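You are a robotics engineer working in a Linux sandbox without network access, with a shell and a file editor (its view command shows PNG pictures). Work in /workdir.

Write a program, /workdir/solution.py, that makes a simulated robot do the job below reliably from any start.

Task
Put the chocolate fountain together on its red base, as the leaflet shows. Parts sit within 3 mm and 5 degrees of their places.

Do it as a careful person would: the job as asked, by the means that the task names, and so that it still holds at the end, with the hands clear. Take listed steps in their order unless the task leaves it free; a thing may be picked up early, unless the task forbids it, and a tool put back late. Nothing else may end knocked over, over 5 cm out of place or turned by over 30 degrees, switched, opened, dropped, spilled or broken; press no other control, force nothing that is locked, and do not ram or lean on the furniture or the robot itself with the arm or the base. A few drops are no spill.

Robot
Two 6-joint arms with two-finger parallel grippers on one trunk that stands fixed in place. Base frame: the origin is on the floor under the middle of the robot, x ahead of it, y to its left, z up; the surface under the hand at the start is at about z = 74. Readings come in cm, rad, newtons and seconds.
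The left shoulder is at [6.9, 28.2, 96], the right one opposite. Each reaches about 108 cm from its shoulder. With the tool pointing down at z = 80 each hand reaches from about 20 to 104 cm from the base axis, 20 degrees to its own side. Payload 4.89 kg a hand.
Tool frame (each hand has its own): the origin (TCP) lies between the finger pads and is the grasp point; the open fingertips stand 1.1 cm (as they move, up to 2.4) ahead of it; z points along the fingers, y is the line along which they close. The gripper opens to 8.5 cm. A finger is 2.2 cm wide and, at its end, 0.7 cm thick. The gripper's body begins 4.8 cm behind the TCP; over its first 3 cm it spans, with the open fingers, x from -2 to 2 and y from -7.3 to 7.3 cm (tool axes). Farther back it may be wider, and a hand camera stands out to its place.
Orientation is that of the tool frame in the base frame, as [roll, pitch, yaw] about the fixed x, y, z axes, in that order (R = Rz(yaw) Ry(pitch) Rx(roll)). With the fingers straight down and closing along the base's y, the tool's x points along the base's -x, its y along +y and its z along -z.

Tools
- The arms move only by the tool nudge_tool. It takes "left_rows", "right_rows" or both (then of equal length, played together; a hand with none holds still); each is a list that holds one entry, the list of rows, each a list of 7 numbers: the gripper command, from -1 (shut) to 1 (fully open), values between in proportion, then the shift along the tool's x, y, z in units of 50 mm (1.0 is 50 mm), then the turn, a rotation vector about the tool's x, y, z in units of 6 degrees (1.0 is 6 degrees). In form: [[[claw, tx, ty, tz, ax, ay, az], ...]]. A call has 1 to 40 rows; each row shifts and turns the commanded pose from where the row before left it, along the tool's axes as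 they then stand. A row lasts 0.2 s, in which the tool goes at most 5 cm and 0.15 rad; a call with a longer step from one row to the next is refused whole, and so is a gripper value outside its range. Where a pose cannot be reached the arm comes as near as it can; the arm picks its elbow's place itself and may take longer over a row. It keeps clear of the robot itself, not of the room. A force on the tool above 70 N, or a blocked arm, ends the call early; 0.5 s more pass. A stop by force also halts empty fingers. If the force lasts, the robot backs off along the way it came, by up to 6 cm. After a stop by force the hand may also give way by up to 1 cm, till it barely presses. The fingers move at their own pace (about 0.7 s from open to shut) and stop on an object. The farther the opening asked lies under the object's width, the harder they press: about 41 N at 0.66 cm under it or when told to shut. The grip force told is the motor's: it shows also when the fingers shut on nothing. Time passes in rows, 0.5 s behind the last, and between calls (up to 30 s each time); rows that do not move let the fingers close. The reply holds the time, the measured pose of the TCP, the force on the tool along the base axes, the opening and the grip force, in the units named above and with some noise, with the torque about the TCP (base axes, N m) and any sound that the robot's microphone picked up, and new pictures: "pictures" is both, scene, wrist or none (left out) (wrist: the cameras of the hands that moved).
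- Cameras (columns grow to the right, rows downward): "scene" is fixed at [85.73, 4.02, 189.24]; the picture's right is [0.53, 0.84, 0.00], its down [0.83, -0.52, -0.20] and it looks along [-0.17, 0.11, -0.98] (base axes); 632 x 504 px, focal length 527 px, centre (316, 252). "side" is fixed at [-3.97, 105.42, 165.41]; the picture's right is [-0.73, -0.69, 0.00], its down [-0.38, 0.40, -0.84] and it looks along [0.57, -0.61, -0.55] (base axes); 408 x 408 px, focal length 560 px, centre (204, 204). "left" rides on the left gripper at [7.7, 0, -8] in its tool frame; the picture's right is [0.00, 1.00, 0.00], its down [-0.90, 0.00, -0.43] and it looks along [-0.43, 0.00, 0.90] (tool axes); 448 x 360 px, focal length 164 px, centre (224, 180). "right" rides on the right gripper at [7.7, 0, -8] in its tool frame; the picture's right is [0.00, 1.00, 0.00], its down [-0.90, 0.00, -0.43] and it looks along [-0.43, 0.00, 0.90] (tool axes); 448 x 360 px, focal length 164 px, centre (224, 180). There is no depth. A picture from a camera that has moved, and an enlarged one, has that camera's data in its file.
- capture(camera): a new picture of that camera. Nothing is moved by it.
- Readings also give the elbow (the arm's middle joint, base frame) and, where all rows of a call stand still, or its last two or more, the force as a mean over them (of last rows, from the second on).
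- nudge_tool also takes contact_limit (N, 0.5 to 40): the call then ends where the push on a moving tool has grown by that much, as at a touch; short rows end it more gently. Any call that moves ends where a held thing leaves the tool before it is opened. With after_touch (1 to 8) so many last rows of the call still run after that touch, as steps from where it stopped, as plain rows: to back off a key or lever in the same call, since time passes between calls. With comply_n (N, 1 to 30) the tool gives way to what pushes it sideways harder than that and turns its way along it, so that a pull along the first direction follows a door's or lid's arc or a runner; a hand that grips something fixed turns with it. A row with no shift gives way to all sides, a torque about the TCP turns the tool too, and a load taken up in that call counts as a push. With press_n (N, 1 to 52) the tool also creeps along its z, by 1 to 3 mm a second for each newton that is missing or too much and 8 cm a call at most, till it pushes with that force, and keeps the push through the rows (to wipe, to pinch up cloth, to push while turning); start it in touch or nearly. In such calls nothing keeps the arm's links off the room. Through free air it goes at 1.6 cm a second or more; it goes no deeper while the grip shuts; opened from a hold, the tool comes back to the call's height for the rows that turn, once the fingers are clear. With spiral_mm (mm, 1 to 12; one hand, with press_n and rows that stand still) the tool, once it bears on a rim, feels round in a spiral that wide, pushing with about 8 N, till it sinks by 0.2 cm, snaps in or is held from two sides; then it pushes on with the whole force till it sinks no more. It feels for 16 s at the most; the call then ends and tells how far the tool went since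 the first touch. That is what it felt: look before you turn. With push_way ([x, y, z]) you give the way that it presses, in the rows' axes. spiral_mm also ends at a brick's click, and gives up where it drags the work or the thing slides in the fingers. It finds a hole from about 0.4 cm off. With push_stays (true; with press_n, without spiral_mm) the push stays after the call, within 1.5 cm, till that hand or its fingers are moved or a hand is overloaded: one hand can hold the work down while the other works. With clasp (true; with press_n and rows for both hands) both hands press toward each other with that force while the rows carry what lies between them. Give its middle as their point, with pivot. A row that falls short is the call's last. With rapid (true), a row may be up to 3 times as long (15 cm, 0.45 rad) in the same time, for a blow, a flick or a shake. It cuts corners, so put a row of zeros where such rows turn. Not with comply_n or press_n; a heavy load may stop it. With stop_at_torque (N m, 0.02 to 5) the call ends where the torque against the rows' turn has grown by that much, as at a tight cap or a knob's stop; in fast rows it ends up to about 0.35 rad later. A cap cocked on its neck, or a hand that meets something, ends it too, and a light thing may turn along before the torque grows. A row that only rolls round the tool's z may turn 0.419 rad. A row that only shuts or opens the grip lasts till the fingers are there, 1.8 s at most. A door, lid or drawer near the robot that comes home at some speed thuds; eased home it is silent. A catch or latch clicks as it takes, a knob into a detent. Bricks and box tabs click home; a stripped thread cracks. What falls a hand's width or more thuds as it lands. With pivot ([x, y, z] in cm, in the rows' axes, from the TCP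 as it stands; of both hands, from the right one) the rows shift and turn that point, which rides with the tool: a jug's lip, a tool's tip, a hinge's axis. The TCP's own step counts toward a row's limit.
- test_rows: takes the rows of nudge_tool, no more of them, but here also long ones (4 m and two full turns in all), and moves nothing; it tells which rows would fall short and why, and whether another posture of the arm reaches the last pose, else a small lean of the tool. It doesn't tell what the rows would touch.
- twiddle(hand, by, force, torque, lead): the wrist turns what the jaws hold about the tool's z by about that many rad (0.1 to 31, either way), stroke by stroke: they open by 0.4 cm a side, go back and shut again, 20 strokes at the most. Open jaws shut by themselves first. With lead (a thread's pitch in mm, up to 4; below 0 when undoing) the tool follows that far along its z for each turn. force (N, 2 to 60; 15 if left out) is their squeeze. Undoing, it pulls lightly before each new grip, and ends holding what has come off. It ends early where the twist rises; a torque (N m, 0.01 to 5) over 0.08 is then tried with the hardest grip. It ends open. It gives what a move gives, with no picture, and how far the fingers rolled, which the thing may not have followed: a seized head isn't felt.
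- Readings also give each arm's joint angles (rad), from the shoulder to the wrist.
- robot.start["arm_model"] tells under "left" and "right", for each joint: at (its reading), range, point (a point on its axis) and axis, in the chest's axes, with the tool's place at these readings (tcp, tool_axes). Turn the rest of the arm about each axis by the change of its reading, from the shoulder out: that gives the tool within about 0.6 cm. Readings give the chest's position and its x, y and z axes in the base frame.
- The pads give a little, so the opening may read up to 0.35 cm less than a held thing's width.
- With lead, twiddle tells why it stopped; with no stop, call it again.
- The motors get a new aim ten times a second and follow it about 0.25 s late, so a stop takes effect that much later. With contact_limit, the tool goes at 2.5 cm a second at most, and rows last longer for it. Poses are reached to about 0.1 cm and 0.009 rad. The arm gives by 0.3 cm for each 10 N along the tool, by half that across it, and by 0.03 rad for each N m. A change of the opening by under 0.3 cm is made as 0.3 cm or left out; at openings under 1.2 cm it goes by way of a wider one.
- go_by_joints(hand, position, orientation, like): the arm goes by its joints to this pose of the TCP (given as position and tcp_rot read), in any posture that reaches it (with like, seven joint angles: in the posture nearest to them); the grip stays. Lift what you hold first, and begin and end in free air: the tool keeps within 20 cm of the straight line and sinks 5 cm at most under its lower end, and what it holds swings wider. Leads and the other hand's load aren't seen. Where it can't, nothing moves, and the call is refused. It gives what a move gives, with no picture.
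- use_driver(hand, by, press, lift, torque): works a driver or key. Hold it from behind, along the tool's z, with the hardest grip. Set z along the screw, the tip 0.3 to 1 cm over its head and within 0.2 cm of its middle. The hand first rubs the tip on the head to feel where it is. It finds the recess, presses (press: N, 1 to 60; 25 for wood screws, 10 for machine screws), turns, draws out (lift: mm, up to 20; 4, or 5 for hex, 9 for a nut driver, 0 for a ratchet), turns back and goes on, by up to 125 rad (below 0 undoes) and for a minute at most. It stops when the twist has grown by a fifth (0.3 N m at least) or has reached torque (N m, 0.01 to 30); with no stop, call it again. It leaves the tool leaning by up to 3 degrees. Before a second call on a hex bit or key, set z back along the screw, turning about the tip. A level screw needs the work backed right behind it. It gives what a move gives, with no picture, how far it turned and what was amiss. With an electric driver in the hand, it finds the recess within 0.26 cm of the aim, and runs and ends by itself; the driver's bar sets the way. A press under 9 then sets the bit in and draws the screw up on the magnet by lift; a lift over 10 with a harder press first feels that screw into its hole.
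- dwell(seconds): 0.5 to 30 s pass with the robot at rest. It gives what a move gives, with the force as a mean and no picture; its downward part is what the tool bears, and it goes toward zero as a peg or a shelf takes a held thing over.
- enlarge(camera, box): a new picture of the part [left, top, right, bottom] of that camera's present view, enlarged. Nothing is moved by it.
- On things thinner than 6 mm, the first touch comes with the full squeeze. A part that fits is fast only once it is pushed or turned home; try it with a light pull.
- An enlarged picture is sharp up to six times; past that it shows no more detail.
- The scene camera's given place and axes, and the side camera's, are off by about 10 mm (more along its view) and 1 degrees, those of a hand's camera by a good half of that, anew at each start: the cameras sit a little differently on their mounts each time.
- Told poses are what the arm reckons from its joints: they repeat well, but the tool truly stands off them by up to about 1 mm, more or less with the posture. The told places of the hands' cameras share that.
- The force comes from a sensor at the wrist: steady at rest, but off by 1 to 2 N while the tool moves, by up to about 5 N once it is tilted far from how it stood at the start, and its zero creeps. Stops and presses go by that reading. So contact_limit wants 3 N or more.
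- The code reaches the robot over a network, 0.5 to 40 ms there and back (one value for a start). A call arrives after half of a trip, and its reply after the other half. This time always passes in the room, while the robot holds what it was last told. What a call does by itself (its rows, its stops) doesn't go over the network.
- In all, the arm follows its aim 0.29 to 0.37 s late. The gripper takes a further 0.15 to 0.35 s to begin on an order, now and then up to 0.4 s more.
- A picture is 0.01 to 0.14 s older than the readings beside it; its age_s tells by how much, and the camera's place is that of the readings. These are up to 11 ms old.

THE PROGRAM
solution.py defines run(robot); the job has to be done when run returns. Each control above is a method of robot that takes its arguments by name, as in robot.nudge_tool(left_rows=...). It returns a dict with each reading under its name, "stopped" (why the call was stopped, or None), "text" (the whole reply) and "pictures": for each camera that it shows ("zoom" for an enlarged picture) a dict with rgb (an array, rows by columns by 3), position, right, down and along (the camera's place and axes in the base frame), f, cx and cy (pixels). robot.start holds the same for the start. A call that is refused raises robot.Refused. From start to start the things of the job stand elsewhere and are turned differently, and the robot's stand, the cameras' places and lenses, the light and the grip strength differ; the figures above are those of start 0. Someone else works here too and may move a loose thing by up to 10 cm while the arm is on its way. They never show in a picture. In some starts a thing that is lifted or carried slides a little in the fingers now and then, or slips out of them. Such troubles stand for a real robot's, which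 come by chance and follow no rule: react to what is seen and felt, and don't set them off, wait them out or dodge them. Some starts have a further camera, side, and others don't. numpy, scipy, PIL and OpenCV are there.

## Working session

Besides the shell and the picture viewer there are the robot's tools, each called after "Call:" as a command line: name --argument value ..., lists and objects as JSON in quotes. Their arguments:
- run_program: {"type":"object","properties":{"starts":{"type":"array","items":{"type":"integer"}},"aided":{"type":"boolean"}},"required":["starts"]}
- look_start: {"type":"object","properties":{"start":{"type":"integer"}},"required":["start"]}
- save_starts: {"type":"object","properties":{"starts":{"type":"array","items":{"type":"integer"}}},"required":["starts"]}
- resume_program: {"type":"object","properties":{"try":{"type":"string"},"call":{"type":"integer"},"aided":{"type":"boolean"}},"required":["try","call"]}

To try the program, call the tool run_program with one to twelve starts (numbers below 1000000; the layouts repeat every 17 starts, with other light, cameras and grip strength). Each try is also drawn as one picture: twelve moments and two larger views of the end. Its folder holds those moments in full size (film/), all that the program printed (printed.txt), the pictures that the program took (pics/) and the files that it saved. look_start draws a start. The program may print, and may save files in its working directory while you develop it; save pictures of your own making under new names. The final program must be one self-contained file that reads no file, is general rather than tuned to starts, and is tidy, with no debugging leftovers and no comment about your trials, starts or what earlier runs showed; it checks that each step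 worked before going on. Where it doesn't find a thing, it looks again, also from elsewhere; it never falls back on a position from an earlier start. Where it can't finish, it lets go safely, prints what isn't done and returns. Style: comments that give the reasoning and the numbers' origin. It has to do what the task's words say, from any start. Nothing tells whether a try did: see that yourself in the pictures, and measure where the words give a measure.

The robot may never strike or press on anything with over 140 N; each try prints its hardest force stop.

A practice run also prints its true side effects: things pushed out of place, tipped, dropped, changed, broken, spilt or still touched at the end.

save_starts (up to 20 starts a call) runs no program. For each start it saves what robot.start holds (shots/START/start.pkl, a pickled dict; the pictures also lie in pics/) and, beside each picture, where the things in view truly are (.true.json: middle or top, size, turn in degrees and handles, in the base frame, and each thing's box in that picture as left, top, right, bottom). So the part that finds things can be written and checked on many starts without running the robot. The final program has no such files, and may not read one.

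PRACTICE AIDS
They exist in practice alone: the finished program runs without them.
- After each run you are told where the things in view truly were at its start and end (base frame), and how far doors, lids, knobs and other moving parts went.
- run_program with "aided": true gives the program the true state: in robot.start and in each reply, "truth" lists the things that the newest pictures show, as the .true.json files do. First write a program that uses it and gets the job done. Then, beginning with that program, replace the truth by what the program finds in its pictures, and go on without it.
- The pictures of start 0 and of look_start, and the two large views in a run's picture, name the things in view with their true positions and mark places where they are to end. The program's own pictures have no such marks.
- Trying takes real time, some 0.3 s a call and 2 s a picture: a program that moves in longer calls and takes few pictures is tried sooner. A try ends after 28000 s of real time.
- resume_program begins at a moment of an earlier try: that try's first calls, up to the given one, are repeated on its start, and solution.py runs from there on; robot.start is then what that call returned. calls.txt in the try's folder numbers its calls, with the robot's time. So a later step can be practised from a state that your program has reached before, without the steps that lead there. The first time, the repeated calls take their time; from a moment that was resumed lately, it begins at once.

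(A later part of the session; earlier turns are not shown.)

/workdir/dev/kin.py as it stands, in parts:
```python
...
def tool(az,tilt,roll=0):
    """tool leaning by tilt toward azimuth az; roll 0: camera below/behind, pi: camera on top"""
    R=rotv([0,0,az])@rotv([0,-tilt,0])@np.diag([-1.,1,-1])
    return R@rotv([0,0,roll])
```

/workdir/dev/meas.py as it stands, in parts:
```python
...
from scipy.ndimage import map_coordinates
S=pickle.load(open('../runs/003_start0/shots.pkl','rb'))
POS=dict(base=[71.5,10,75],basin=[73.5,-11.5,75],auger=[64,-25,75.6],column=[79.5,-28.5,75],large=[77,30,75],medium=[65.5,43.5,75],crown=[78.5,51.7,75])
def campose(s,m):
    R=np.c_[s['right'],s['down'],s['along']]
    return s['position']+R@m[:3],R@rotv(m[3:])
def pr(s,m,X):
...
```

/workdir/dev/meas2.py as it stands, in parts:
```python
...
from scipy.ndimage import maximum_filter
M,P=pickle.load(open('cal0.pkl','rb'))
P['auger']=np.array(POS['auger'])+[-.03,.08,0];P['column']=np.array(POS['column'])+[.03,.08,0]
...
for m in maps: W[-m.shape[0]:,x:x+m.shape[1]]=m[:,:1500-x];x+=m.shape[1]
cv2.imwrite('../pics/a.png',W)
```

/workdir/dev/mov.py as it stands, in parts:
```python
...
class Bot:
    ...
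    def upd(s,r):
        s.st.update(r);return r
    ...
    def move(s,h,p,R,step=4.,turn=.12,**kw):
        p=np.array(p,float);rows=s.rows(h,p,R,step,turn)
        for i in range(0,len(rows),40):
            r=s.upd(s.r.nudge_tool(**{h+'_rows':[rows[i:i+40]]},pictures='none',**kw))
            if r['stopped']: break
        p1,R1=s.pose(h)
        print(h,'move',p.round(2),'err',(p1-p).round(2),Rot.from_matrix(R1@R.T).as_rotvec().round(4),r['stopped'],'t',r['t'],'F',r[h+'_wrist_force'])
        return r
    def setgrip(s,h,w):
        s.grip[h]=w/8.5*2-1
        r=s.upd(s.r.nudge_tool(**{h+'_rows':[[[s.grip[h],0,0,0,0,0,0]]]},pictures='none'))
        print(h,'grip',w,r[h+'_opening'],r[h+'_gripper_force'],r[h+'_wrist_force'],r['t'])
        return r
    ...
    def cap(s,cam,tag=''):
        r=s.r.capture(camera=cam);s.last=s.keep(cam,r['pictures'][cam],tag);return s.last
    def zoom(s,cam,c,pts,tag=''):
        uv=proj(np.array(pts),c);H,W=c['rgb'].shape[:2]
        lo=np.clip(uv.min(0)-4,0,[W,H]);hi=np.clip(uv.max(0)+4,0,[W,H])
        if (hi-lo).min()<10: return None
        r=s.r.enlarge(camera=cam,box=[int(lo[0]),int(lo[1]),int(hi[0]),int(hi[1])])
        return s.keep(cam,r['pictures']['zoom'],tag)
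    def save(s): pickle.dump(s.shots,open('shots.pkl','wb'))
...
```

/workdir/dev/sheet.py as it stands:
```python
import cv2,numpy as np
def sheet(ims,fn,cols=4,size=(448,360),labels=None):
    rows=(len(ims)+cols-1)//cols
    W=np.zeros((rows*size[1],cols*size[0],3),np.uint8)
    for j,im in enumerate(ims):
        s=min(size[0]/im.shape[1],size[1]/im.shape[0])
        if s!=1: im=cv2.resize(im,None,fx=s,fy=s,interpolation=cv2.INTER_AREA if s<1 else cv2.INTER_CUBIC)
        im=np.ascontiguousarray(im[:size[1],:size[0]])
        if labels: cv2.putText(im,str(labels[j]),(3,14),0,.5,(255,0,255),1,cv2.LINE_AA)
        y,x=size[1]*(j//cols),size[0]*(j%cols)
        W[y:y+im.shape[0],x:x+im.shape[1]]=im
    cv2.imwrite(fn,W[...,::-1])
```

View /workdir/pics/a.png

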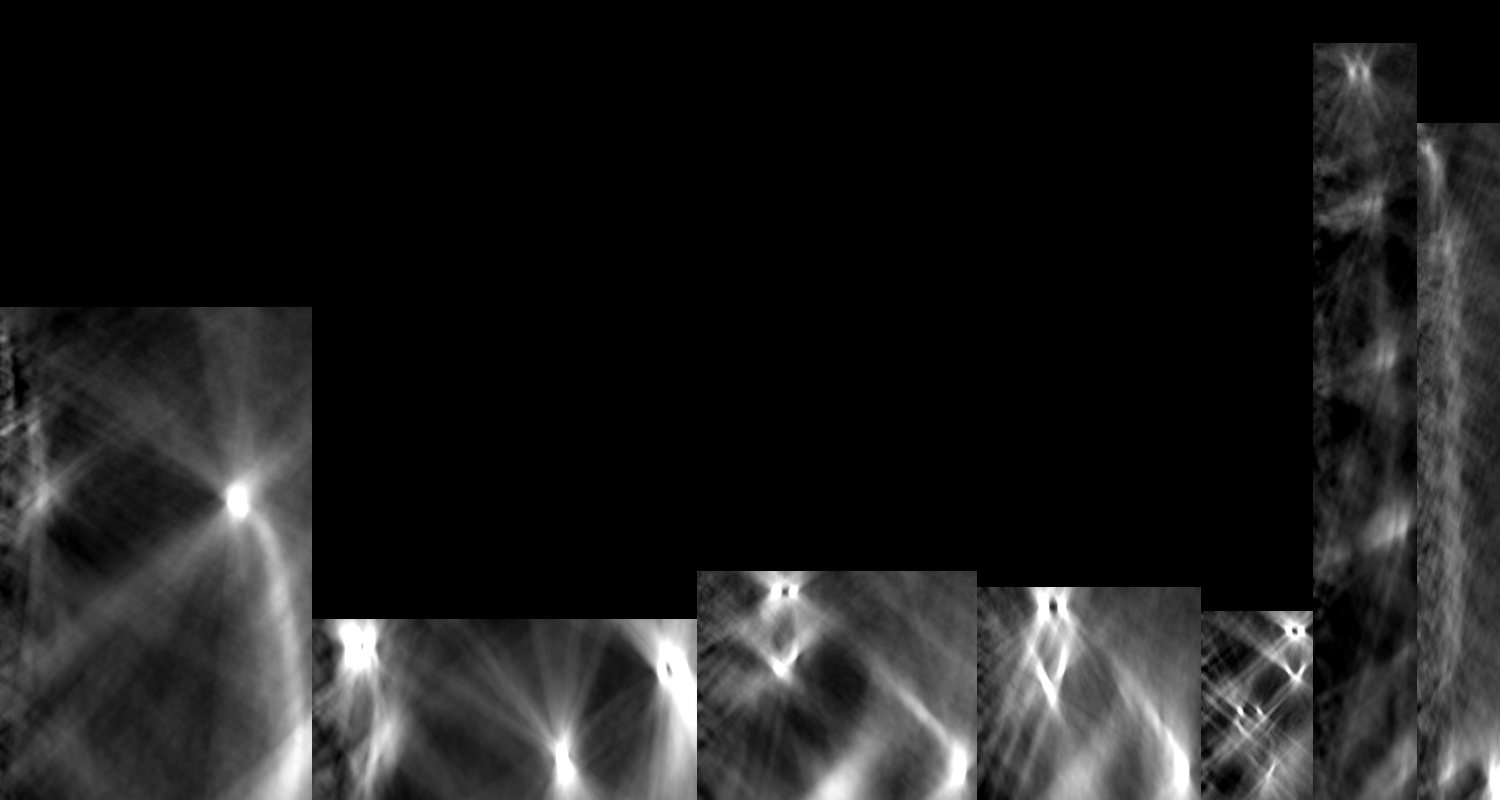

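```bash
mkdir -p /workdir/src; cd /workdir/src; cat > 00_head.py <<'EOF'
"""Put the chocolate fountain together: basin, auger, column, three tiers, crown.

Every part is a turned body, so one kind of model serves all of them: its outline, fitted to the
edges in enlarged pictures.  The fixed camera finds the parts, a hand's camera measures each one
before it is gripped, again in the fingers, and once more on its seat.  Lengths are in cm.
"""
import cv2
import numpy as np
from scipy.spatial.transform import Rotation

UP = np.array([0.0, 0.0, 1.0])
TABLE = 74.0            # given with the task
BOARD = TABLE + 1.0     # the blue board is 1 cm thick


def unit(v):
    return v / (np.linalg.norm(v, axis=-1, keepdims=True) + 1e-12)


def turn(vector):
    return Rotation.from_rotvec(vector).as_matrix()


def turn_vector(matrix):
    return Rotation.from_matrix(matrix).as_rotvec()


def angle(a, b):
    return float(np.arctan2(np.linalg.norm(np.cross(a, b)), a @ b))


def swing(a, b):
    """The smallest rotation that takes direction a to direction b."""
    axis = np.cross(a, b)
    if np.linalg.norm(axis) < 1e-9:
        axis = np.cross(a, [0.3, 0.5, 0.8])
    return turn(unit(axis) * angle(a, b))


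def heading(azimuth):
    return np.stack([np.cos(azimuth), np.sin(azimuth), np.zeros_like(azimuth)], -1)


class Pose:
    """A position p with axes R (as columns)."""

    def __init__(self, p, R=None):
        self.p = np.array(p, float)
        self.R = np.eye(3) if R is None else np.array(R, float)

    def __matmul__(self, other):
        return Pose(self.p + self.R @ other.p, self.R @ other.R)

    @property
    def z(self):
        return self.R[:, 2]

    def inverse(self):
        return Pose(-self.R.T @ self.p, self.R.T)

    def out(self, points):
        return np.asarray(points) @ self.R.T + self.p

    def into(self, points):
        return (np.asarray(points) - self.p) @ self.R

    def shifted(self, by):
        return Pose(self.p + by, self.R)

    def turned(self, rotation, about):
        return Pose(about + rotation @ (self.p - about), rotation @ self.R)

    def toward(self, other, share):
        return Pose(self.p + share * (other.p - self.p),
                    turn(share * turn_vector(other.R @ self.R.T)) @ self.R)


EOF
cat > 10_shapes.py <<'EOF'
# ---------------------------------------------------------------------------------------------
# The things
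# ---------------------------------------------------------------------------------------------

class Turned:
    """A turned body.  outline: its cut as (radius, height), counter-clockwise."""

    has_spin = False

    def __init__(self, outline):
        self.outline = np.array(outline, float)
        self.ends = np.roll(self.outline, -1, 0)
        along = unit(self.ends - self.outline)
        self.normals = np.c_[along[:, 1], -along[:, 0]]
        self.radius, self.height = self.outline.max(0)
        self.middle = np.array([0.0, 0.0, self.height / 2])
        self._distance = None

    def hull(self, count=12):
        """Points on the outside, enough to frame the body or to find its lowest point."""
        corners = cv2.convexHull(self.outline.astype(np.float32))[:, 0]
        around = heading(np.arange(count) * 2 * np.pi / count)
        return np.vstack([r * around + z * UP for r, z in corners])

    def edges(self, eye, step):
        """Points, about step apart, and their tangents, on the edges seen from eye."""
        far, side = np.hypot(eye[0], eye[1]), np.arctan2(eye[1], eye[0])
        points, tangents, outward = [], [], []
        for i, ((r, z), (r1, z1), n) in enumerate(zip(self.outline, self.ends, self.normals)):
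            before = self.normals[i - 1]
            if r > 0.05:
                # A corner of the cut shows as a circle if it is sharp (over 25 degrees) or
                # where only one of its two faces looks at the camera.
                count = max(12, int(2 * np.pi * r / step))
                radial = heading(side + (np.arange(count) + 0.5) * 2 * np.pi / count)
                view = np.c_[radial @ eye - r, np.full(count, eye[2] - z)]
                faces = (view @ n > 0).astype(int) + (view @ before > 0)
                radial = radial[(faces == 1) | ((faces == 2) & (n @ before < 0.9))]
                mean = unit(n + before)
                points.append(r * radial + z * UP)
                tangents.append(np.cross(UP, radial))
                outward.append(mean[0] * radial + mean[1] * UP)
            if n[0] > 0.3 and far > 1e-6:
                # An outer wall shows two lines where the sight grazes it.
                cosine = (r - n[1] * (eye[2] - z) / n[0]) / far
                count = int(np.hypot(r1 - r, z1 - z) / step + 0.5)
                if abs(cosine) < 1 and count:
                    share = (np.arange(count)[:, None] + 0.5) / count
                    for sign in (-1, 1):
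                        radial = heading(side + sign * np.arccos(cosine))
                        run = (r1 - r) * radial + (z1 - z) * UP
                        points.append(r * radial + z * UP + share * run)
                        tangents.append(np.tile(unit(run), (count, 1)))
                        outward.append(np.tile(n[0] * radial + n[1] * UP, (count, 1)))
        points, tangents = np.vstack(points), np.vstack(tangents)
        seen = ~self.hides(points + 0.03 * np.vstack(outward), eye)
        return points[seen], tangents[seen]

    def hides(self, points, eye):
        """Which of the points lie behind this body, seen from eye?"""
        ray = eye - points
        z, dz = points[:, 2:], ray[:, 2:]
        nr, nz = self.normals.T
        nr = np.where(np.abs(nr) < 1e-3, 1e-3, nr)      # a flat face as a very blunt cone
        # Each face is a cone nr * r = e - nz * z, which the ray meets at a quadratic's roots.
        g, dg = nr * self.outline[:, 0] + nz * (self.outline[:, 1] - z), -nz * dz
        a = nr ** 2 * (ray[:, :2] ** 2).sum(1)[:, None] - dg ** 2
        b = nr ** 2 * (ray[:, :2] * points[:, :2]).sum(1)[:, None] - g * dg
        c = nr ** 2 * (points[:, :2] ** 2).sum(1)[:, None] - g ** 2
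        root = b * b - a * c
        run = self.ends - self.outline
        hidden = np.zeros(len(points), bool)
        for sign in (-1, 1):
            t = (-b + sign * np.sqrt(np.maximum(root, 0))) / np.where(a == 0, 1e-12, a)
            r = np.hypot(points[:, :1] + t * ray[:, :1], points[:, 1:2] + t * ray[:, 1:2])
            dr, dh = r - self.outline[:, 0], z + t * dz - self.outline[:, 1]
            share = (dr * run[:, 0] + dh * run[:, 1]) / (run ** 2).sum(1)
            hidden |= ((root > 0) & (t > 0) & (t < 1) & (share >= 0) & (share <= 1)
                       & (np.abs(dr * nr + dh * nz) < 0.01)).any(1)
        return hidden

    def distance(self, points):
        """Distance of points from the body, below zero inside; from a 0.5 mm map of the cut."""
        cell, rim = 0.05, 15.0
        if self._distance is None:
            size = int((self.height + 2 * rim) / cell), int((self.radius + rim) / cell)
            solid = np.zeros(size, np.uint8)
            cv2.fillPoly(solid, [np.round((self.solid() + [0, rim]) / cell).astype(np.int32)], 1)
            self._distance = cell * (cv2.distanceTransform(1 - solid, cv2.DIST_L2, 5)
                                     - cv2.distanceTransform(solid, cv2.DIST_L2, 5))
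        rows, columns = self._distance.shape
        row = np.clip((points[..., 2] + rim) / cell + 0.5, 0, rows - 1).astype(int)
        column = np.minimum(np.hypot(points[..., 0], points[..., 1]) / cell + 0.5, columns - 1)
        return self._distance[row, column.astype(int)]

    def solid(self):
        return self.outline


EOF
cat > 20_picture.py <<'EOF'
# ---------------------------------------------------------------------------------------------
# Pictures, and fitting the things to them
# ---------------------------------------------------------------------------------------------

class Camera:
    """mount: where the camera truly sits, in the frame that the robot tells for it."""

    def __init__(self, name):
        self.name = name
        self.mount = Pose([0, 0, 0])


class Picture:
    def __init__(self, data, camera, covers=()):
        """covers: the (shape, pose) of what may hide a thing in this picture."""
        self.camera, self.covers = camera, list(covers)
        self.rgb = np.asarray(data["rgb"])
        axes = np.c_[data["right"], data["down"], data["along"]]
        self.told = Pose(data["position"], turn(turn_vector(axes)))
        self.f = data["f"]
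        self.centre = np.array([data["cx"], data["cy"]]) - 0.5     # pixel middles are whole
        self.size = np.array(self.rgb.shape[1::-1])
        self._tensor, self._fields = None, {}

    @property
    def pose(self):
        return self.camera.mount and self.told @ self.camera.mount

    def project(self, points):
        local = self.pose.into(points)
        return self.centre + self.f * local[..., :2] / np.maximum(local[..., 2:], 0.1)

    def ray(self, pixels):
        flat = (np.asarray(pixels, float) - self.centre) / self.f
        return np.concatenate([flat, np.ones_like(flat[..., :1])], -1) @ self.pose.R.T

    def shows(self, pixels, rim=3):
        return ((pixels > rim) & (pixels < self.size - 1 - rim)).all(-1)

    def scale(self, point):
        """Pixels for each cm at that point."""
        return self.f / max(self.pose.into(point)[2], 3.0)

    @property
    def tensor(self):
        """The colour gradient's square (xx, xy, yy), in units of the picture's own grain."""
        if self._tensor is None:
            # The root lifts the edges in dark regions; the blur takes out the pixel grain.
            image = cv2.GaussianBlur(np.sqrt(self.rgb.astype(np.float32) + 8) * 16, (0, 0), 0.8)
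            gx, gy = cv2.Sobel(image, -1, 1, 0) / 8, cv2.Sobel(image, -1, 0, 1) / 8
            tensor = np.dstack([(gx * gx).sum(2), (gx * gy).sum(2), (gy * gy).sum(2)])
            grain = np.percentile((tensor[..., 0] + tensor[..., 2])[::3, ::3], 40)
            self._tensor = tensor / np.float32(np.clip(grain, 0.7, 4.0))
        return self._tensor

    def field(self, blur):
        """Direction of the edges (doubled angle), 0 to 1 long; blur widens their reach."""
        blur = max(1, round(2 * blur)) / 2
        if blur not in self._fields:
            xx, xy, yy = cv2.split(cv2.GaussianBlur(self.tensor, (0, 0), blur))
            field = (xx - yy + 2j * xy) / (xx + yy + 12)
            field[[0, -1]] = field[:, [0, -1]] = 0
            self._fields[blur] = field.astype(np.complex64)
        return self._fields[blur]

    def edges(self, shape, pose, spacing=5.0, others=()):
        """The shape's edge points that this picture can show, with pixels and normals."""
        eye = self.pose.p
        points, tangents = shape.edges(pose.into(eye), spacing / self.scale(pose.out(shape.middle)))
        points, tangents = pose.out(points), tangents @ pose.R.T
        keep = self.shows(self.project(points)) & (points[:, 2] > TABLE - 0.5)
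        points, tangents = points[keep], tangents[keep]
        for cover, place in [*self.covers, *others]:
            if cover is not shape and len(points):
                keep = ~cover.hides(place.into(points + 0.05 * unit(eye - points)), place.into(eye))
                points, tangents = points[keep], tangents[keep]
        pixels = self.project(points)
        run = unit(self.project(points + 0.01 * tangents) - pixels)
        return points, pixels, np.c_[run[:, 1], -run[:, 0]]

    def nearest_edges(self, pixels, normals, reach):
        """For each pixel, the way along its normal to the likeliest edge, and a weight."""
        steps = np.arange(-reach - 1, reach + 1.01, 0.5)
        where = (pixels[:, None] + steps[:, None] * normals[:, None]).astype(np.float32)
        beside = (1.2 * normals[:, None, ::-1] * [1, -1]).astype(np.float32)
        xx, xy, yy = np.moveaxis(sum(cv2.remap(self.tensor, where + k * beside, None,
                                               cv2.INTER_LINEAR) for k in (-1, 0, 1)) / 3, 2, 0)
        nx, ny = normals[:, :1], normals[:, 1:]
        across = np.maximum(xx * nx * nx + 2 * xy * nx * ny + yy * ny * ny, 0)
        # An edge counts if it stands out from the grain and runs the way the model's does.
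        worth = (across / (xx + yy + 1e-6)) ** 4 * across / (across + 8)
        level = np.sqrt(across)
        before, here, after = level[:, :-4], level[:, 2:-2], level[:, 4:]
        peak = (here >= level[:, 1:-3]) & (here > level[:, 3:-1]) & (2 * here > before + after)
        merit = peak * worth[:, 2:-2] * here ** 0.25 * np.exp(-(steps[2:-2] / reach) ** 2)
        best = np.arange(len(pixels)), merit.argmax(1)
        bend = np.maximum(2 * here[best] - before[best] - after[best], 1e-6)
        way = steps[2:-2][best[1]] + np.clip(0.5 * (after[best] - before[best]) / bend, -0.5, 0.5)
        return way, peak[best] * worth[:, 2:-2][best]

    def support(self, shape, pose, others=()):
        """Share of the shape's visible edges that the picture bears out, and their number."""
        _, pixels, normals = self.edges(shape, pose, others=others)
        if len(pixels) < 12:
            return 0.0, len(pixels)
        way, worth = self.nearest_edges(pixels, normals, 2)
        return float(np.mean((worth > 0.3) & (np.abs(way) < 1.25))), len(pixels)


class Guess:
    """A thing's pose while it is fitted, tied to where it was expected.

    spread: how far it may be from there: sideways and in height (cm), and in lean (rad).
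    """

    def __init__(self, shape, pose, spread, expected=None):
        self.shape, self.pose, self.expected = shape, pose, expected or pose
        self.spread = np.array([spread[0], spread[0], spread[1]] + [spread[2]] * 3)

    def prior(self):
        """Rows and right-hand sides of the tie, for a step (shift, turn about the middle)."""
        middle, axis = self.shape.middle, self.pose.z
        rows = np.diag(1 / self.spread)
        lean = turn_vector(swing(axis, self.expected.z))
        if self.shape.has_spin:
            rows[3:, 3:] = rows[3:, 3:] @ (np.eye(3) - 0.999 * np.outer(axis, axis))
        return rows, np.r_[self.expected.out(middle) - self.pose.out(middle), lean] / self.spread

    def step(self, by):
        self.pose = self.pose.turned(turn(by[3:]), self.pose.out(self.shape.middle)).shifted(by[:3])


def fit(pairs, cameras=(), reaches=(6, 4, 3, 2, 2, 2)):
    """Move the guesses, and the mounts of these cameras, till the edges meet.

    pairs: (picture, guess).  Gauss-Newton; the edges are sought anew, ever nearer, each round.
    """
    guesses = list(dict.fromkeys(guess for _, guess in pairs))
    slot = {item: slice(6 * i, 6 * i + 6) for i, item in enumerate(guesses + list(cameras))}
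    size = 6 * len(slot)
    for reach in reaches:
        blocks, ways, worths = [np.zeros((0, size))], [[]], [[]]
        for picture, guess in pairs:
            others = [(g.shape, g.pose) for p, g in pairs if p is picture and g is not guess]
            points, pixels, normals = picture.edges(guess.shape, guess.pose, others=others)
            if len(points) < 6:
                continue
            way, worth = picture.nearest_edges(pixels, normals, reach)
            eye = picture.pose
            local = eye.into(points)
            pull = np.c_[normals, -(normals * local[:, :2]).sum(1) / local[:, 2]]
            pull *= picture.f / local[:, 2:]                    # pixels for each cm
            outer = pull @ eye.R.T
            block = np.zeros((len(points), size))
            lever = points - guess.pose.out(guess.shape.middle)
            block[:, slot[guess]] = np.c_[outer, np.cross(lever, outer)]
            if picture.camera in slot:
                block[:, slot[picture.camera]] = -np.c_[pull, np.cross(local, pull)]
            blocks.append(block), ways.append(way), worths.append(worth)
        rows, way, worth = np.vstack(blocks), np.concatenate(ways), np.concatenate(worths)
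        normal, target = np.zeros((size, size)), np.zeros(size)
        for guess in guesses:
            tie, off = guess.prior()
            normal[slot[guess], slot[guess]], target[slot[guess]] = tie.T @ tie, tie.T @ off
        for camera in cameras:
            firmness = 1 / np.array([1, 1, 1.5, 0.02, 0.02, 0.02]) ** 2    # the stated errors
            normal[slot[camera], slot[camera]] = np.diag(firmness)
            target[slot[camera]] = -firmness * np.r_[camera.mount.p, turn_vector(camera.mount.R)]
        step = np.zeros(size)
        for width in (reach, reach / 2, reach / 3, reach / 3):
            # Wrong matches fade out.  Neighbouring points err alike, hence the low weight.
            weight = 0.3 * worth / (1 + ((way - rows @ step) / width) ** 2) ** 2
            step = np.linalg.solve(normal + rows.T @ (weight[:, None] * rows),
                                   target + rows.T @ (weight * way))
        for guess in guesses:
            guess.step(step[slot[guess]])
        for camera in cameras:
            camera.mount = camera.mount @ Pose(step[slot[camera]][:3], turn(step[slot[camera]][3:]))


EOF
sed -i 's/return self.camera.mount and self.told @ self.camera.mount/return self.told @ self.camera.mount/' 20_picture.py
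cd ../dev; cat > lib.py <<'EOF'
import glob,os
_here=os.path.dirname(os.path.abspath(__file__))
for _f in sorted(glob.glob(_here+'/../src/[0-9]*.py')): exec(compile(open(_f).read(),_f,'exec'))
import pickle,time,json
from sheet import sheet
def draw(pic,items,im=None,spacing=5.,k=1):
    im=pic.rgb.copy() if im is None else im
    if k!=1 and im.shape[0]==pic.rgb.shape[0]: im=cv2.resize(im,None,fx=k,fy=k,interpolation=cv2.INTER_CUBIC)
    for sh,po in items:
        _,u,n=pic.edges(sh,po,spacing,others=[i for i in items])
        if not len(u): continue
        w,wo=pic.nearest_edges(u,n,2)
        for p,ok in zip(u,(wo>.3)&(np.abs(w)<1.25)): cv2.circle(im,tuple((((p+.5)*k-.5)*16).astype(int)),14,(0,255,0) if ok else (255,0,255),-1,cv2.LINE_AA,4)
    return im
EOF
cat > dims.py <<'EOF'
from lib import *
S=pickle.load(open('../runs/003_start0/shots.pkl','rb'))
M,P=pickle.load(open('cal0.pkl','rb'))
O=dict(
base=[(0,0),(7.55,0),(7.6,1.5),(7.4,3.5),(7.0,5.3),(6.6,6.3),(6.05,6.8),(1.15,6.8),(1.15,8.6),(.95,8.8),(.4,8.8),(.4,10.8),(.25,11),(0,11)],
basin=[(1.25,0),(6.5,0),(9.42,2.46),(9.0,2.75),(6.42,.3),(1.57,.3),(1.57,3.1),(1.25,3.1)],
large=[(2.2,2.65),(3.5,2.5),(5.4,1.5),(6.55,0),(6.8,0),(6.3,.94),(5.5,1.78),(4,2.6),(2.6,2.95),(2.6,4.5),(2.2,4.5)],
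medium=[(1.9,2.2),(3,2.1),(4.4,1.2),(5.15,0),(5.4,0),(5.02,.82),(4.4,1.55),(3.3,2.25),(2.3,2.55),(2.3,4.1),(1.9,4.1)],
small=[(1.6,1.8),(2.4,1.7),(3.3,1),(3.85,0),(4.1,0),(3.85,.7),(3.4,1.35),(2.7,1.9),(2,2.15),(2,3.7),(1.6,3.7)],
crown=[(1.6,0),(1.9,0),(1.9,1.3),(2.7,2.5),(2.7,3.5),(2.4,3.5),(2.4,2.54),(1.65,1.5),(1.17,1.5),(1.17,1.2),(1.6,1.2)],
column=[(1.75,0),(2.45,0),(2.45,6.1),(2.1,6.1),(2.1,10.3),(1.8,10.3),(1.8,14.2),(1.5,14.2),(1.5,17.55),(1.15,17.55),(1.15,3.5),(1.75,3)],
)
cams={c:Camera(c) for c in M}
for c in M: cams[c].mount=Pose(M[c][:3],turn(M[c][3:]))
P['column']=np.array([79.53,-28.42,75]);P['small']=np.array([56.3,26.5,75.])
G={n:Guess(Turned(O[n]),Pose(P[n]),(1,.1,.001)) for n in O}
G['small']=Guess(Turned(O['small']),Pose(P['small'],turn([0,-.24,0])),(1,1,.3))
pairs=[(Picture(s,cams[s['cam']]),G[s['tag']]) for s in S if s['tag'] in G and s['f']>300]
fit([p for p in pairs if p[1] is G['small']],reaches=(12,12,8,8,6,4))
t=time.time();fit(pairs,list(cams.values()));print(time.time()-t)
for rep in range(3):
  for n,g in G.items():
    mine=[p for p,gg in pairs if gg is g]
    o=g.shape.outline.copy()
    A=np.zeros((len(o),2,2));B=np.zeros((len(o),2));N=np.zeros(len(o))
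    for p in mine:
        X,u,nn=p.edges(g.shape,g.pose,3);w,wo=p.nearest_edges(u,nn,4 if rep==0 else 2.5)
        L=g.pose.into(X);rz=np.c_[np.hypot(L[:,0],L[:,1]),L[:,2]]
        rad=unit(L*[1,1,0])@g.pose.R.T
        J=np.c_[((p.project(X+.01*rad)-u)*nn).sum(1),((p.project(X+.01*g.pose.z)-u)*nn).sum(1)]/.01
        d=np.linalg.norm(rz[:,None]-o,axis=2);k=d.argmin(1);on=d.min(1)<1e-4
        wt=wo/(1+(w/1.2)**2)**2*on
        np.add.at(A,k,wt[:,None,None]*J[:,:,None]*J[:,None]);np.add.at(B,k,(wt*w)[:,None]*J);np.add.at(N,k,wt)
    st=np.linalg.solve(A+np.eye(2)*800,B[...,None])[...,0]
    o+=st*1.3;o[g.shape.outline[:,0]<.01,0]=0;g.shape=Turned(o)
    if rep==2: print(n,g.pose.p.round(2),g.pose.z.round(3),' '.join(f'({r:.2f},{z:.2f})x{k:.0f}' for (r,z),k in zip(o,N)))
  fit(pairs,list(cams.values()),(3,2,2))
for c in cams.values():print(c.name,c.mount.p.round(3),turn_vector(c.mount.R).round(4))
pickle.dump(({c:(cams[c].mount.p,cams[c].mount.R) for c in cams},{n:(g.pose.p,g.pose.R) for n,g in G.items()}),open('cal1.pkl','wb'))
sel=[12,15,20,19,18,25,35,41,44,46,50,23]
ims=[]
for i in sel:
    s=S[i];g=G[s['tag']];ims.append(draw(Picture(s,cams[s['cam']]),[(g.shape,g.pose)]))
sheet(ims,'../pics/a.png')
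EOF
time python3 dims.py
```

```text
3.622908592224121
base [71.43 10.09 75.1 ] [0. 0. 1.] (0.00,0.00)x0 (7.52,-0.06)x574 (7.58,1.46)x131 (7.38,3.49)x122 (6.94,5.30)x45 (6.60,6.13)x141 (6.01,6.84)x1023 (1.17,6.83)x110 (1.17,8.65)x48 (1.01,8.71)x79 (0.38,8.76)x19 (0.40,10.76)x14 (0.26,11.03)x12 (0.00,11.00)x0
basin [ 73.49 -11.42  75.06] [-0.001  0.001  1.   ] (1.30,0.02)x21 (6.59,-0.10)x47 (9.43,2.46)x1401 (8.95,2.76)x567 (6.44,0.29)x994 (1.68,0.28)x113 (1.60,3.10)x245 (1.23,3.10)x260
large [76.85 30.14 74.97] [0.001 0.    1.   ] (2.20,2.63)x211 (3.50,2.50)x0 (5.40,1.50)x0 (6.58,0.05)x8 (6.80,0.01)x1317 (6.09,1.18)x164 (5.58,1.65)x76 (4.00,2.60)x0 (2.59,2.91)x331 (2.60,4.50)x547 (2.18,4.52)x531
medium [65.31 43.62 74.99] [0.001 0.    1.   ] (1.89,2.25)x269 (3.00,2.10)x0 (4.40,1.20)x0 (5.12,-0.05)x14 (5.40,-0.00)x1067 (4.92,0.93)x94 (4.42,1.51)x16 (3.30,2.25)x0 (2.29,2.51)x314 (2.31,4.11)x661 (1.88,4.11)x589
small [56.33 26.49 74.99] [-0.243 -0.     0.97 ] (1.58,1.87)x168 (2.40,1.70)x0 (3.30,1.00)x0 (3.85,0.00)x0 (4.10,-0.01)x618 (3.75,0.83)x102 (3.40,1.35)x12 (2.70,1.90)x0 (2.00,2.13)x234 (2.00,3.71)x513 (1.59,3.71)x407
crown [78.3  51.85 74.97] [ 0.001 -0.     1.   ] (1.64,-0.01)x16 (1.95,0.00)x254 (1.83,1.24)x13 (2.71,2.51)x386 (2.70,3.51)x1055 (2.39,3.51)x901 (2.39,2.51)x421 (1.65,1.50)x284 (1.17,1.51)x316 (1.18,1.09)x145 (1.60,1.20)x0
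column [ 79.52 -28.44  75.  ] [0.001 0.    1.   ] (1.75,0.00)x0 (2.43,-0.10)x178 (2.45,6.15)x299 (2.14,6.16)x192 (2.11,10.34)x208 (1.84,10.34)x139 (1.81,14.25)x207 (1.54,14.21)x105 (1.51,17.53)x234 (1.17,17.54)x194 (1.15,3.50)x0 (1.75,3.00)x0
left [ 0.631  0.264 -0.182] [ 0.0055 -0.0061 -0.0006]
right [ 0.559 -0.21  -0.868] [-0.006   0.0018 -0.0031]
scene [-0.014 -0.537 -2.664] [-0.0052  0.0089 -0.0041]
side [ 0.319 -0.163 -0.12 ] [-0.0138 -0.0074 -0.0108]
real	0m10.065s
user	0m10.297s
sys	0m2.293s
```

View /workdir/pics/a.png

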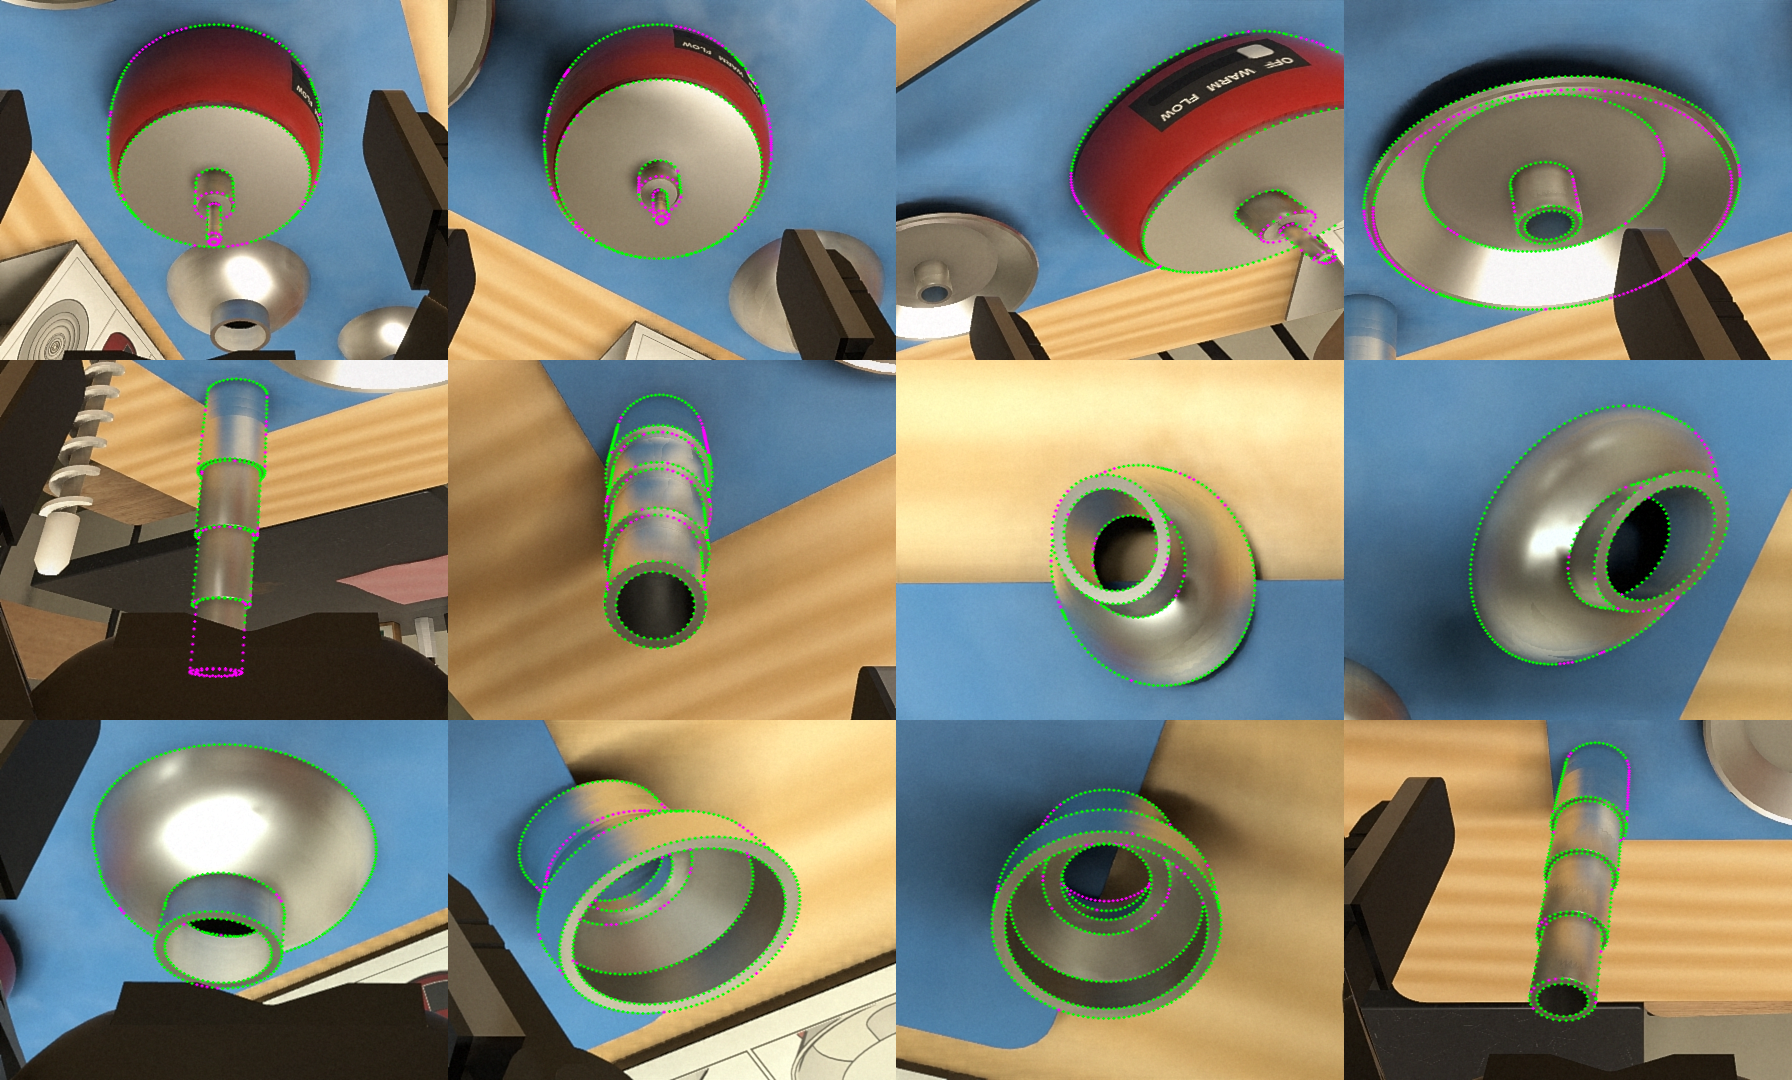

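```bash
cd /workdir/dev; cat > dims2.py <<'EOF'
from lib import *
S=pickle.load(open('../runs/003_start0/shots.pkl','rb'))
M,P=pickle.load(open('cal1.pkl','rb'))
cams={c:Camera(c) for c in M}
for c in M: cams[c].mount=Pose(*M[c])
def unroll(i,o,r,z0,z1,k):
    # resample the plane through the axis that faces the camera
    p=Picture(S[i],cams[S[i]['cam']]);e=unit(np.cross(UP,p.pose.p-o))
    xs=np.arange(-r,r,1/k);zs=np.arange(z1,z0,-1/k)
    X=o+xs[None,:,None]*e+zs[:,None,None]*UP
    im=cv2.remap(p.rgb,p.project(X).astype(np.float32),None,cv2.INTER_CUBIC)
    for z in np.arange(np.ceil(z0),z1): 
        y=int((z1-z)*k);cv2.line(im,(0,y),(12,y),(255,0,0),1);cv2.putText(im,f'{z:.0f}',(12,y+4),0,.4,(255,0,0),1)
    for x in np.arange(-2,2.1,.5): cv2.line(im,(int((x+r)*k),0),(int((x+r)*k),10),(255,0,0),1)
    d=p.pose.p-o-UP*(z0+z1)/2;cv2.putText(im,f'{i} el{np.degrees(np.arcsin(unit(d)[2])):.0f}',(5,im.shape[0]-5),0,.5,(0,255,0),1)
    return im
ob=np.array([*P['base'][0][:2],75])
A=np.hstack([unroll(i,ob,2,5.5,12,75) for i in (12,20,10,37,2,71)])
oa=np.array([63.97,-24.93,75.6])
B=np.hstack([unroll(i,oa,2.5,-2.5,17,50) for i in (17,29,4,8,73,22)])
W=np.zeros((A.shape[0]+B.shape[0],max(A.shape[1],B.shape[1]),3),np.uint8);W[:A.shape[0],:A.shape[1]]=A;W[A.shape[0]:,:B.shape[1]]=B
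cv2.imwrite('../pics/a.png',W[...,::-1]);print([(i,s['cam'],s['tag']) for i,s in enumerate(S)][60:])
EOF
python3 dims2.py
```

```text
[(60, 'left', 'full'), (61, 'scene', 'full'), (62, 'scene', 'base'), (63, 'scene', 'basin'), (64, 'scene', 'auger'), (65, 'scene', 'column'), (66, 'scene', 'large'), (67, 'scene', 'medium'), (68, 'scene', 'small'), (69, 'scene', 'crown'), (70, 'side', 'full'), (71, 'side', 'base'), (72, 'side', 'basin'), (73, 'side', 'auger'), (74, 'side', 'column'), (75, 'side', 'large'), (76, 'side', 'medium'), (77, 'side', 'small'), (78, 'side', 'crown')]
```

View /workdir/pics/a.png

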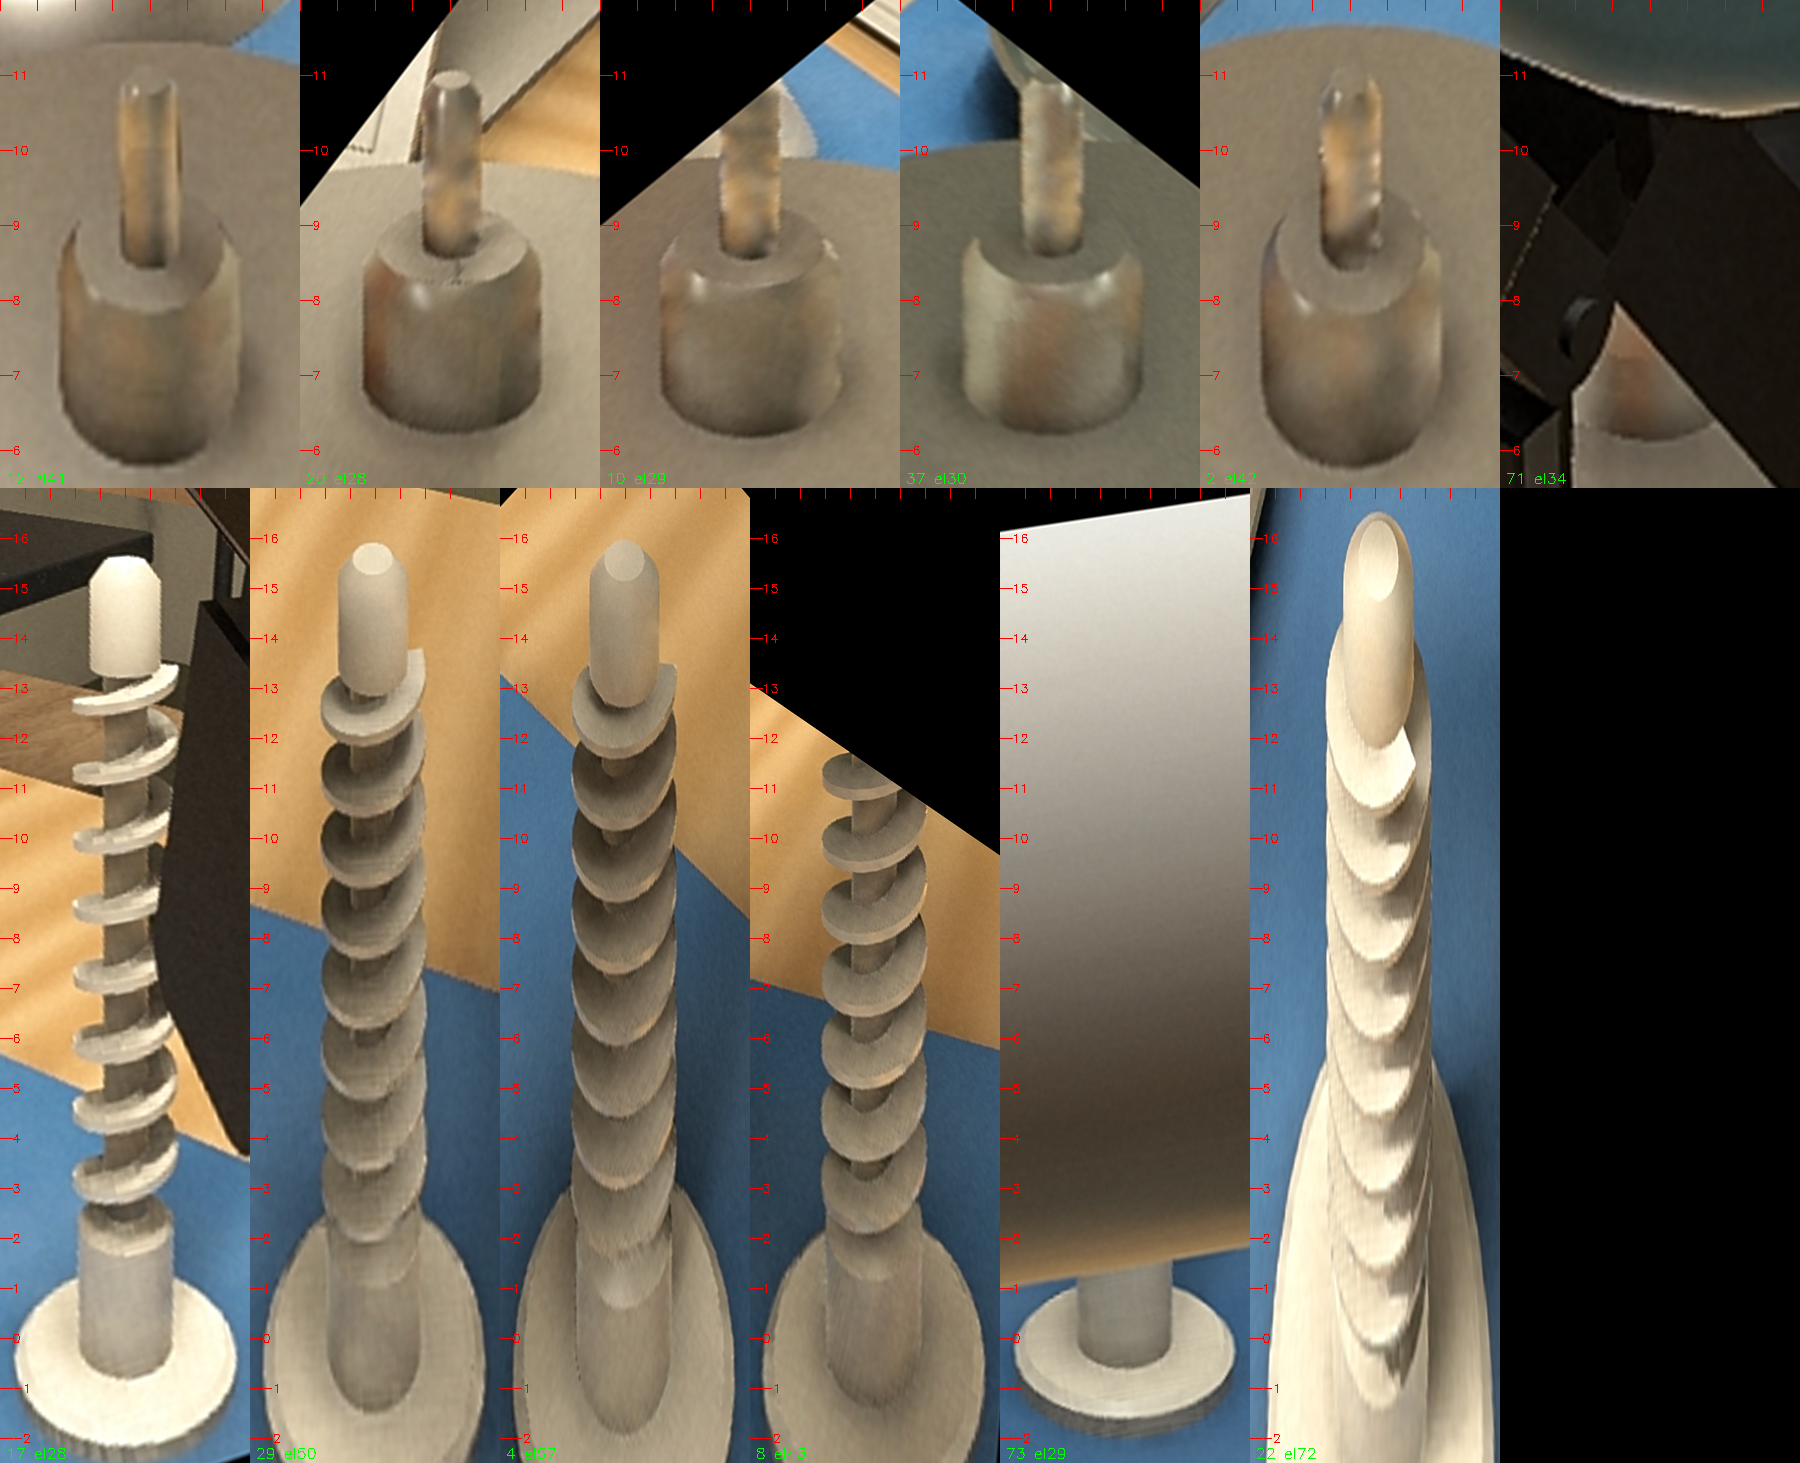

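```bash
cd /workdir
cat > dev/ex2.py <<'EOF'
def run(robot):
    b=Bot(robot);h='right'
    def raw(rows,**kw):
        p0,R0=b.pose(h);t0=b.st['t']
        r=b.upd(robot.nudge_tool(right_rows=[rows],pictures='none',**kw));p1,R1=b.pose(h)
        cmd=np.array(rows)[:,1:].sum(0)
        print('cmd',(cmd[:3]*5).round(3),(cmd[3:]*np.radians(6)).round(4),'got',(R0.T@(p1-p0)).round(3),Rot.from_matrix(R0.T@R1).as_rotvec().round(3),'dt',round(r['t']-t0,2),r['stopped'])
    b.move('left',[40,55,110],tool(0,0))
    b.move(h,[66,5,102],tool(0,0))
    Z=[1.,0,0,0,0,0,0]
    raw([Z]);raw([Z])
    for ax in (1,2):
        for d in (.02,.02,.02,.02,-.02,-.02,-.02,-.05,-.05,.1,-.1,.3,-.3):
            r=list(Z);r[ax]=d/5;raw([r])
    for d in (.003,.003,.003,-.003,-.003,-.003,-.01,.01):
        r=list(Z);r[5]=d/np.radians(6);raw([r])
    for d in (3,3,-3,-3):
        raw([[1.,0,0,d/25,0,0,0]]*5)
    raw([[1.,0,0,.1,0,0,0]]*6,contact_limit=4)
    raw([[1.,0,0,.02,0,0,0]]*6,contact_limit=4)
    print(b.st['text'])
    b.move(h,[55,-8,100],tool(0,0))
    for w in (8.5,5.2,3.0,1.4):
        b.setgrip(h,w);b.cap(h,'open')
    b.setgrip(h,6.5)
    b.move('left',[55,24,104],tool(-np.pi/2,1.15,np.pi) if 0 else tool(-np.pi/2,.7))
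    c=b.cap('left','full');p,R=b.pose(h)
    pts=[p+[x,y,z] for x in(-11,7) for y in(-8,8) for z in(-3,18)]
    b.zoom('left',c,pts,'hand')
    for cam in('side','scene'):
        c=b.cap(cam,'full');b.zoom(cam,c,pts,'hand')
    b.move(h,[55,-8,100],tool(1.2,0))
    for cam in('left','side'):
        c=b.cap(cam,'full');b.zoom(cam,c,pts,'hand')
    b.save()
EOF
cat dev/kin.py dev/mov.py dev/ex2.py > solution.py
```

```text
(no output)
```

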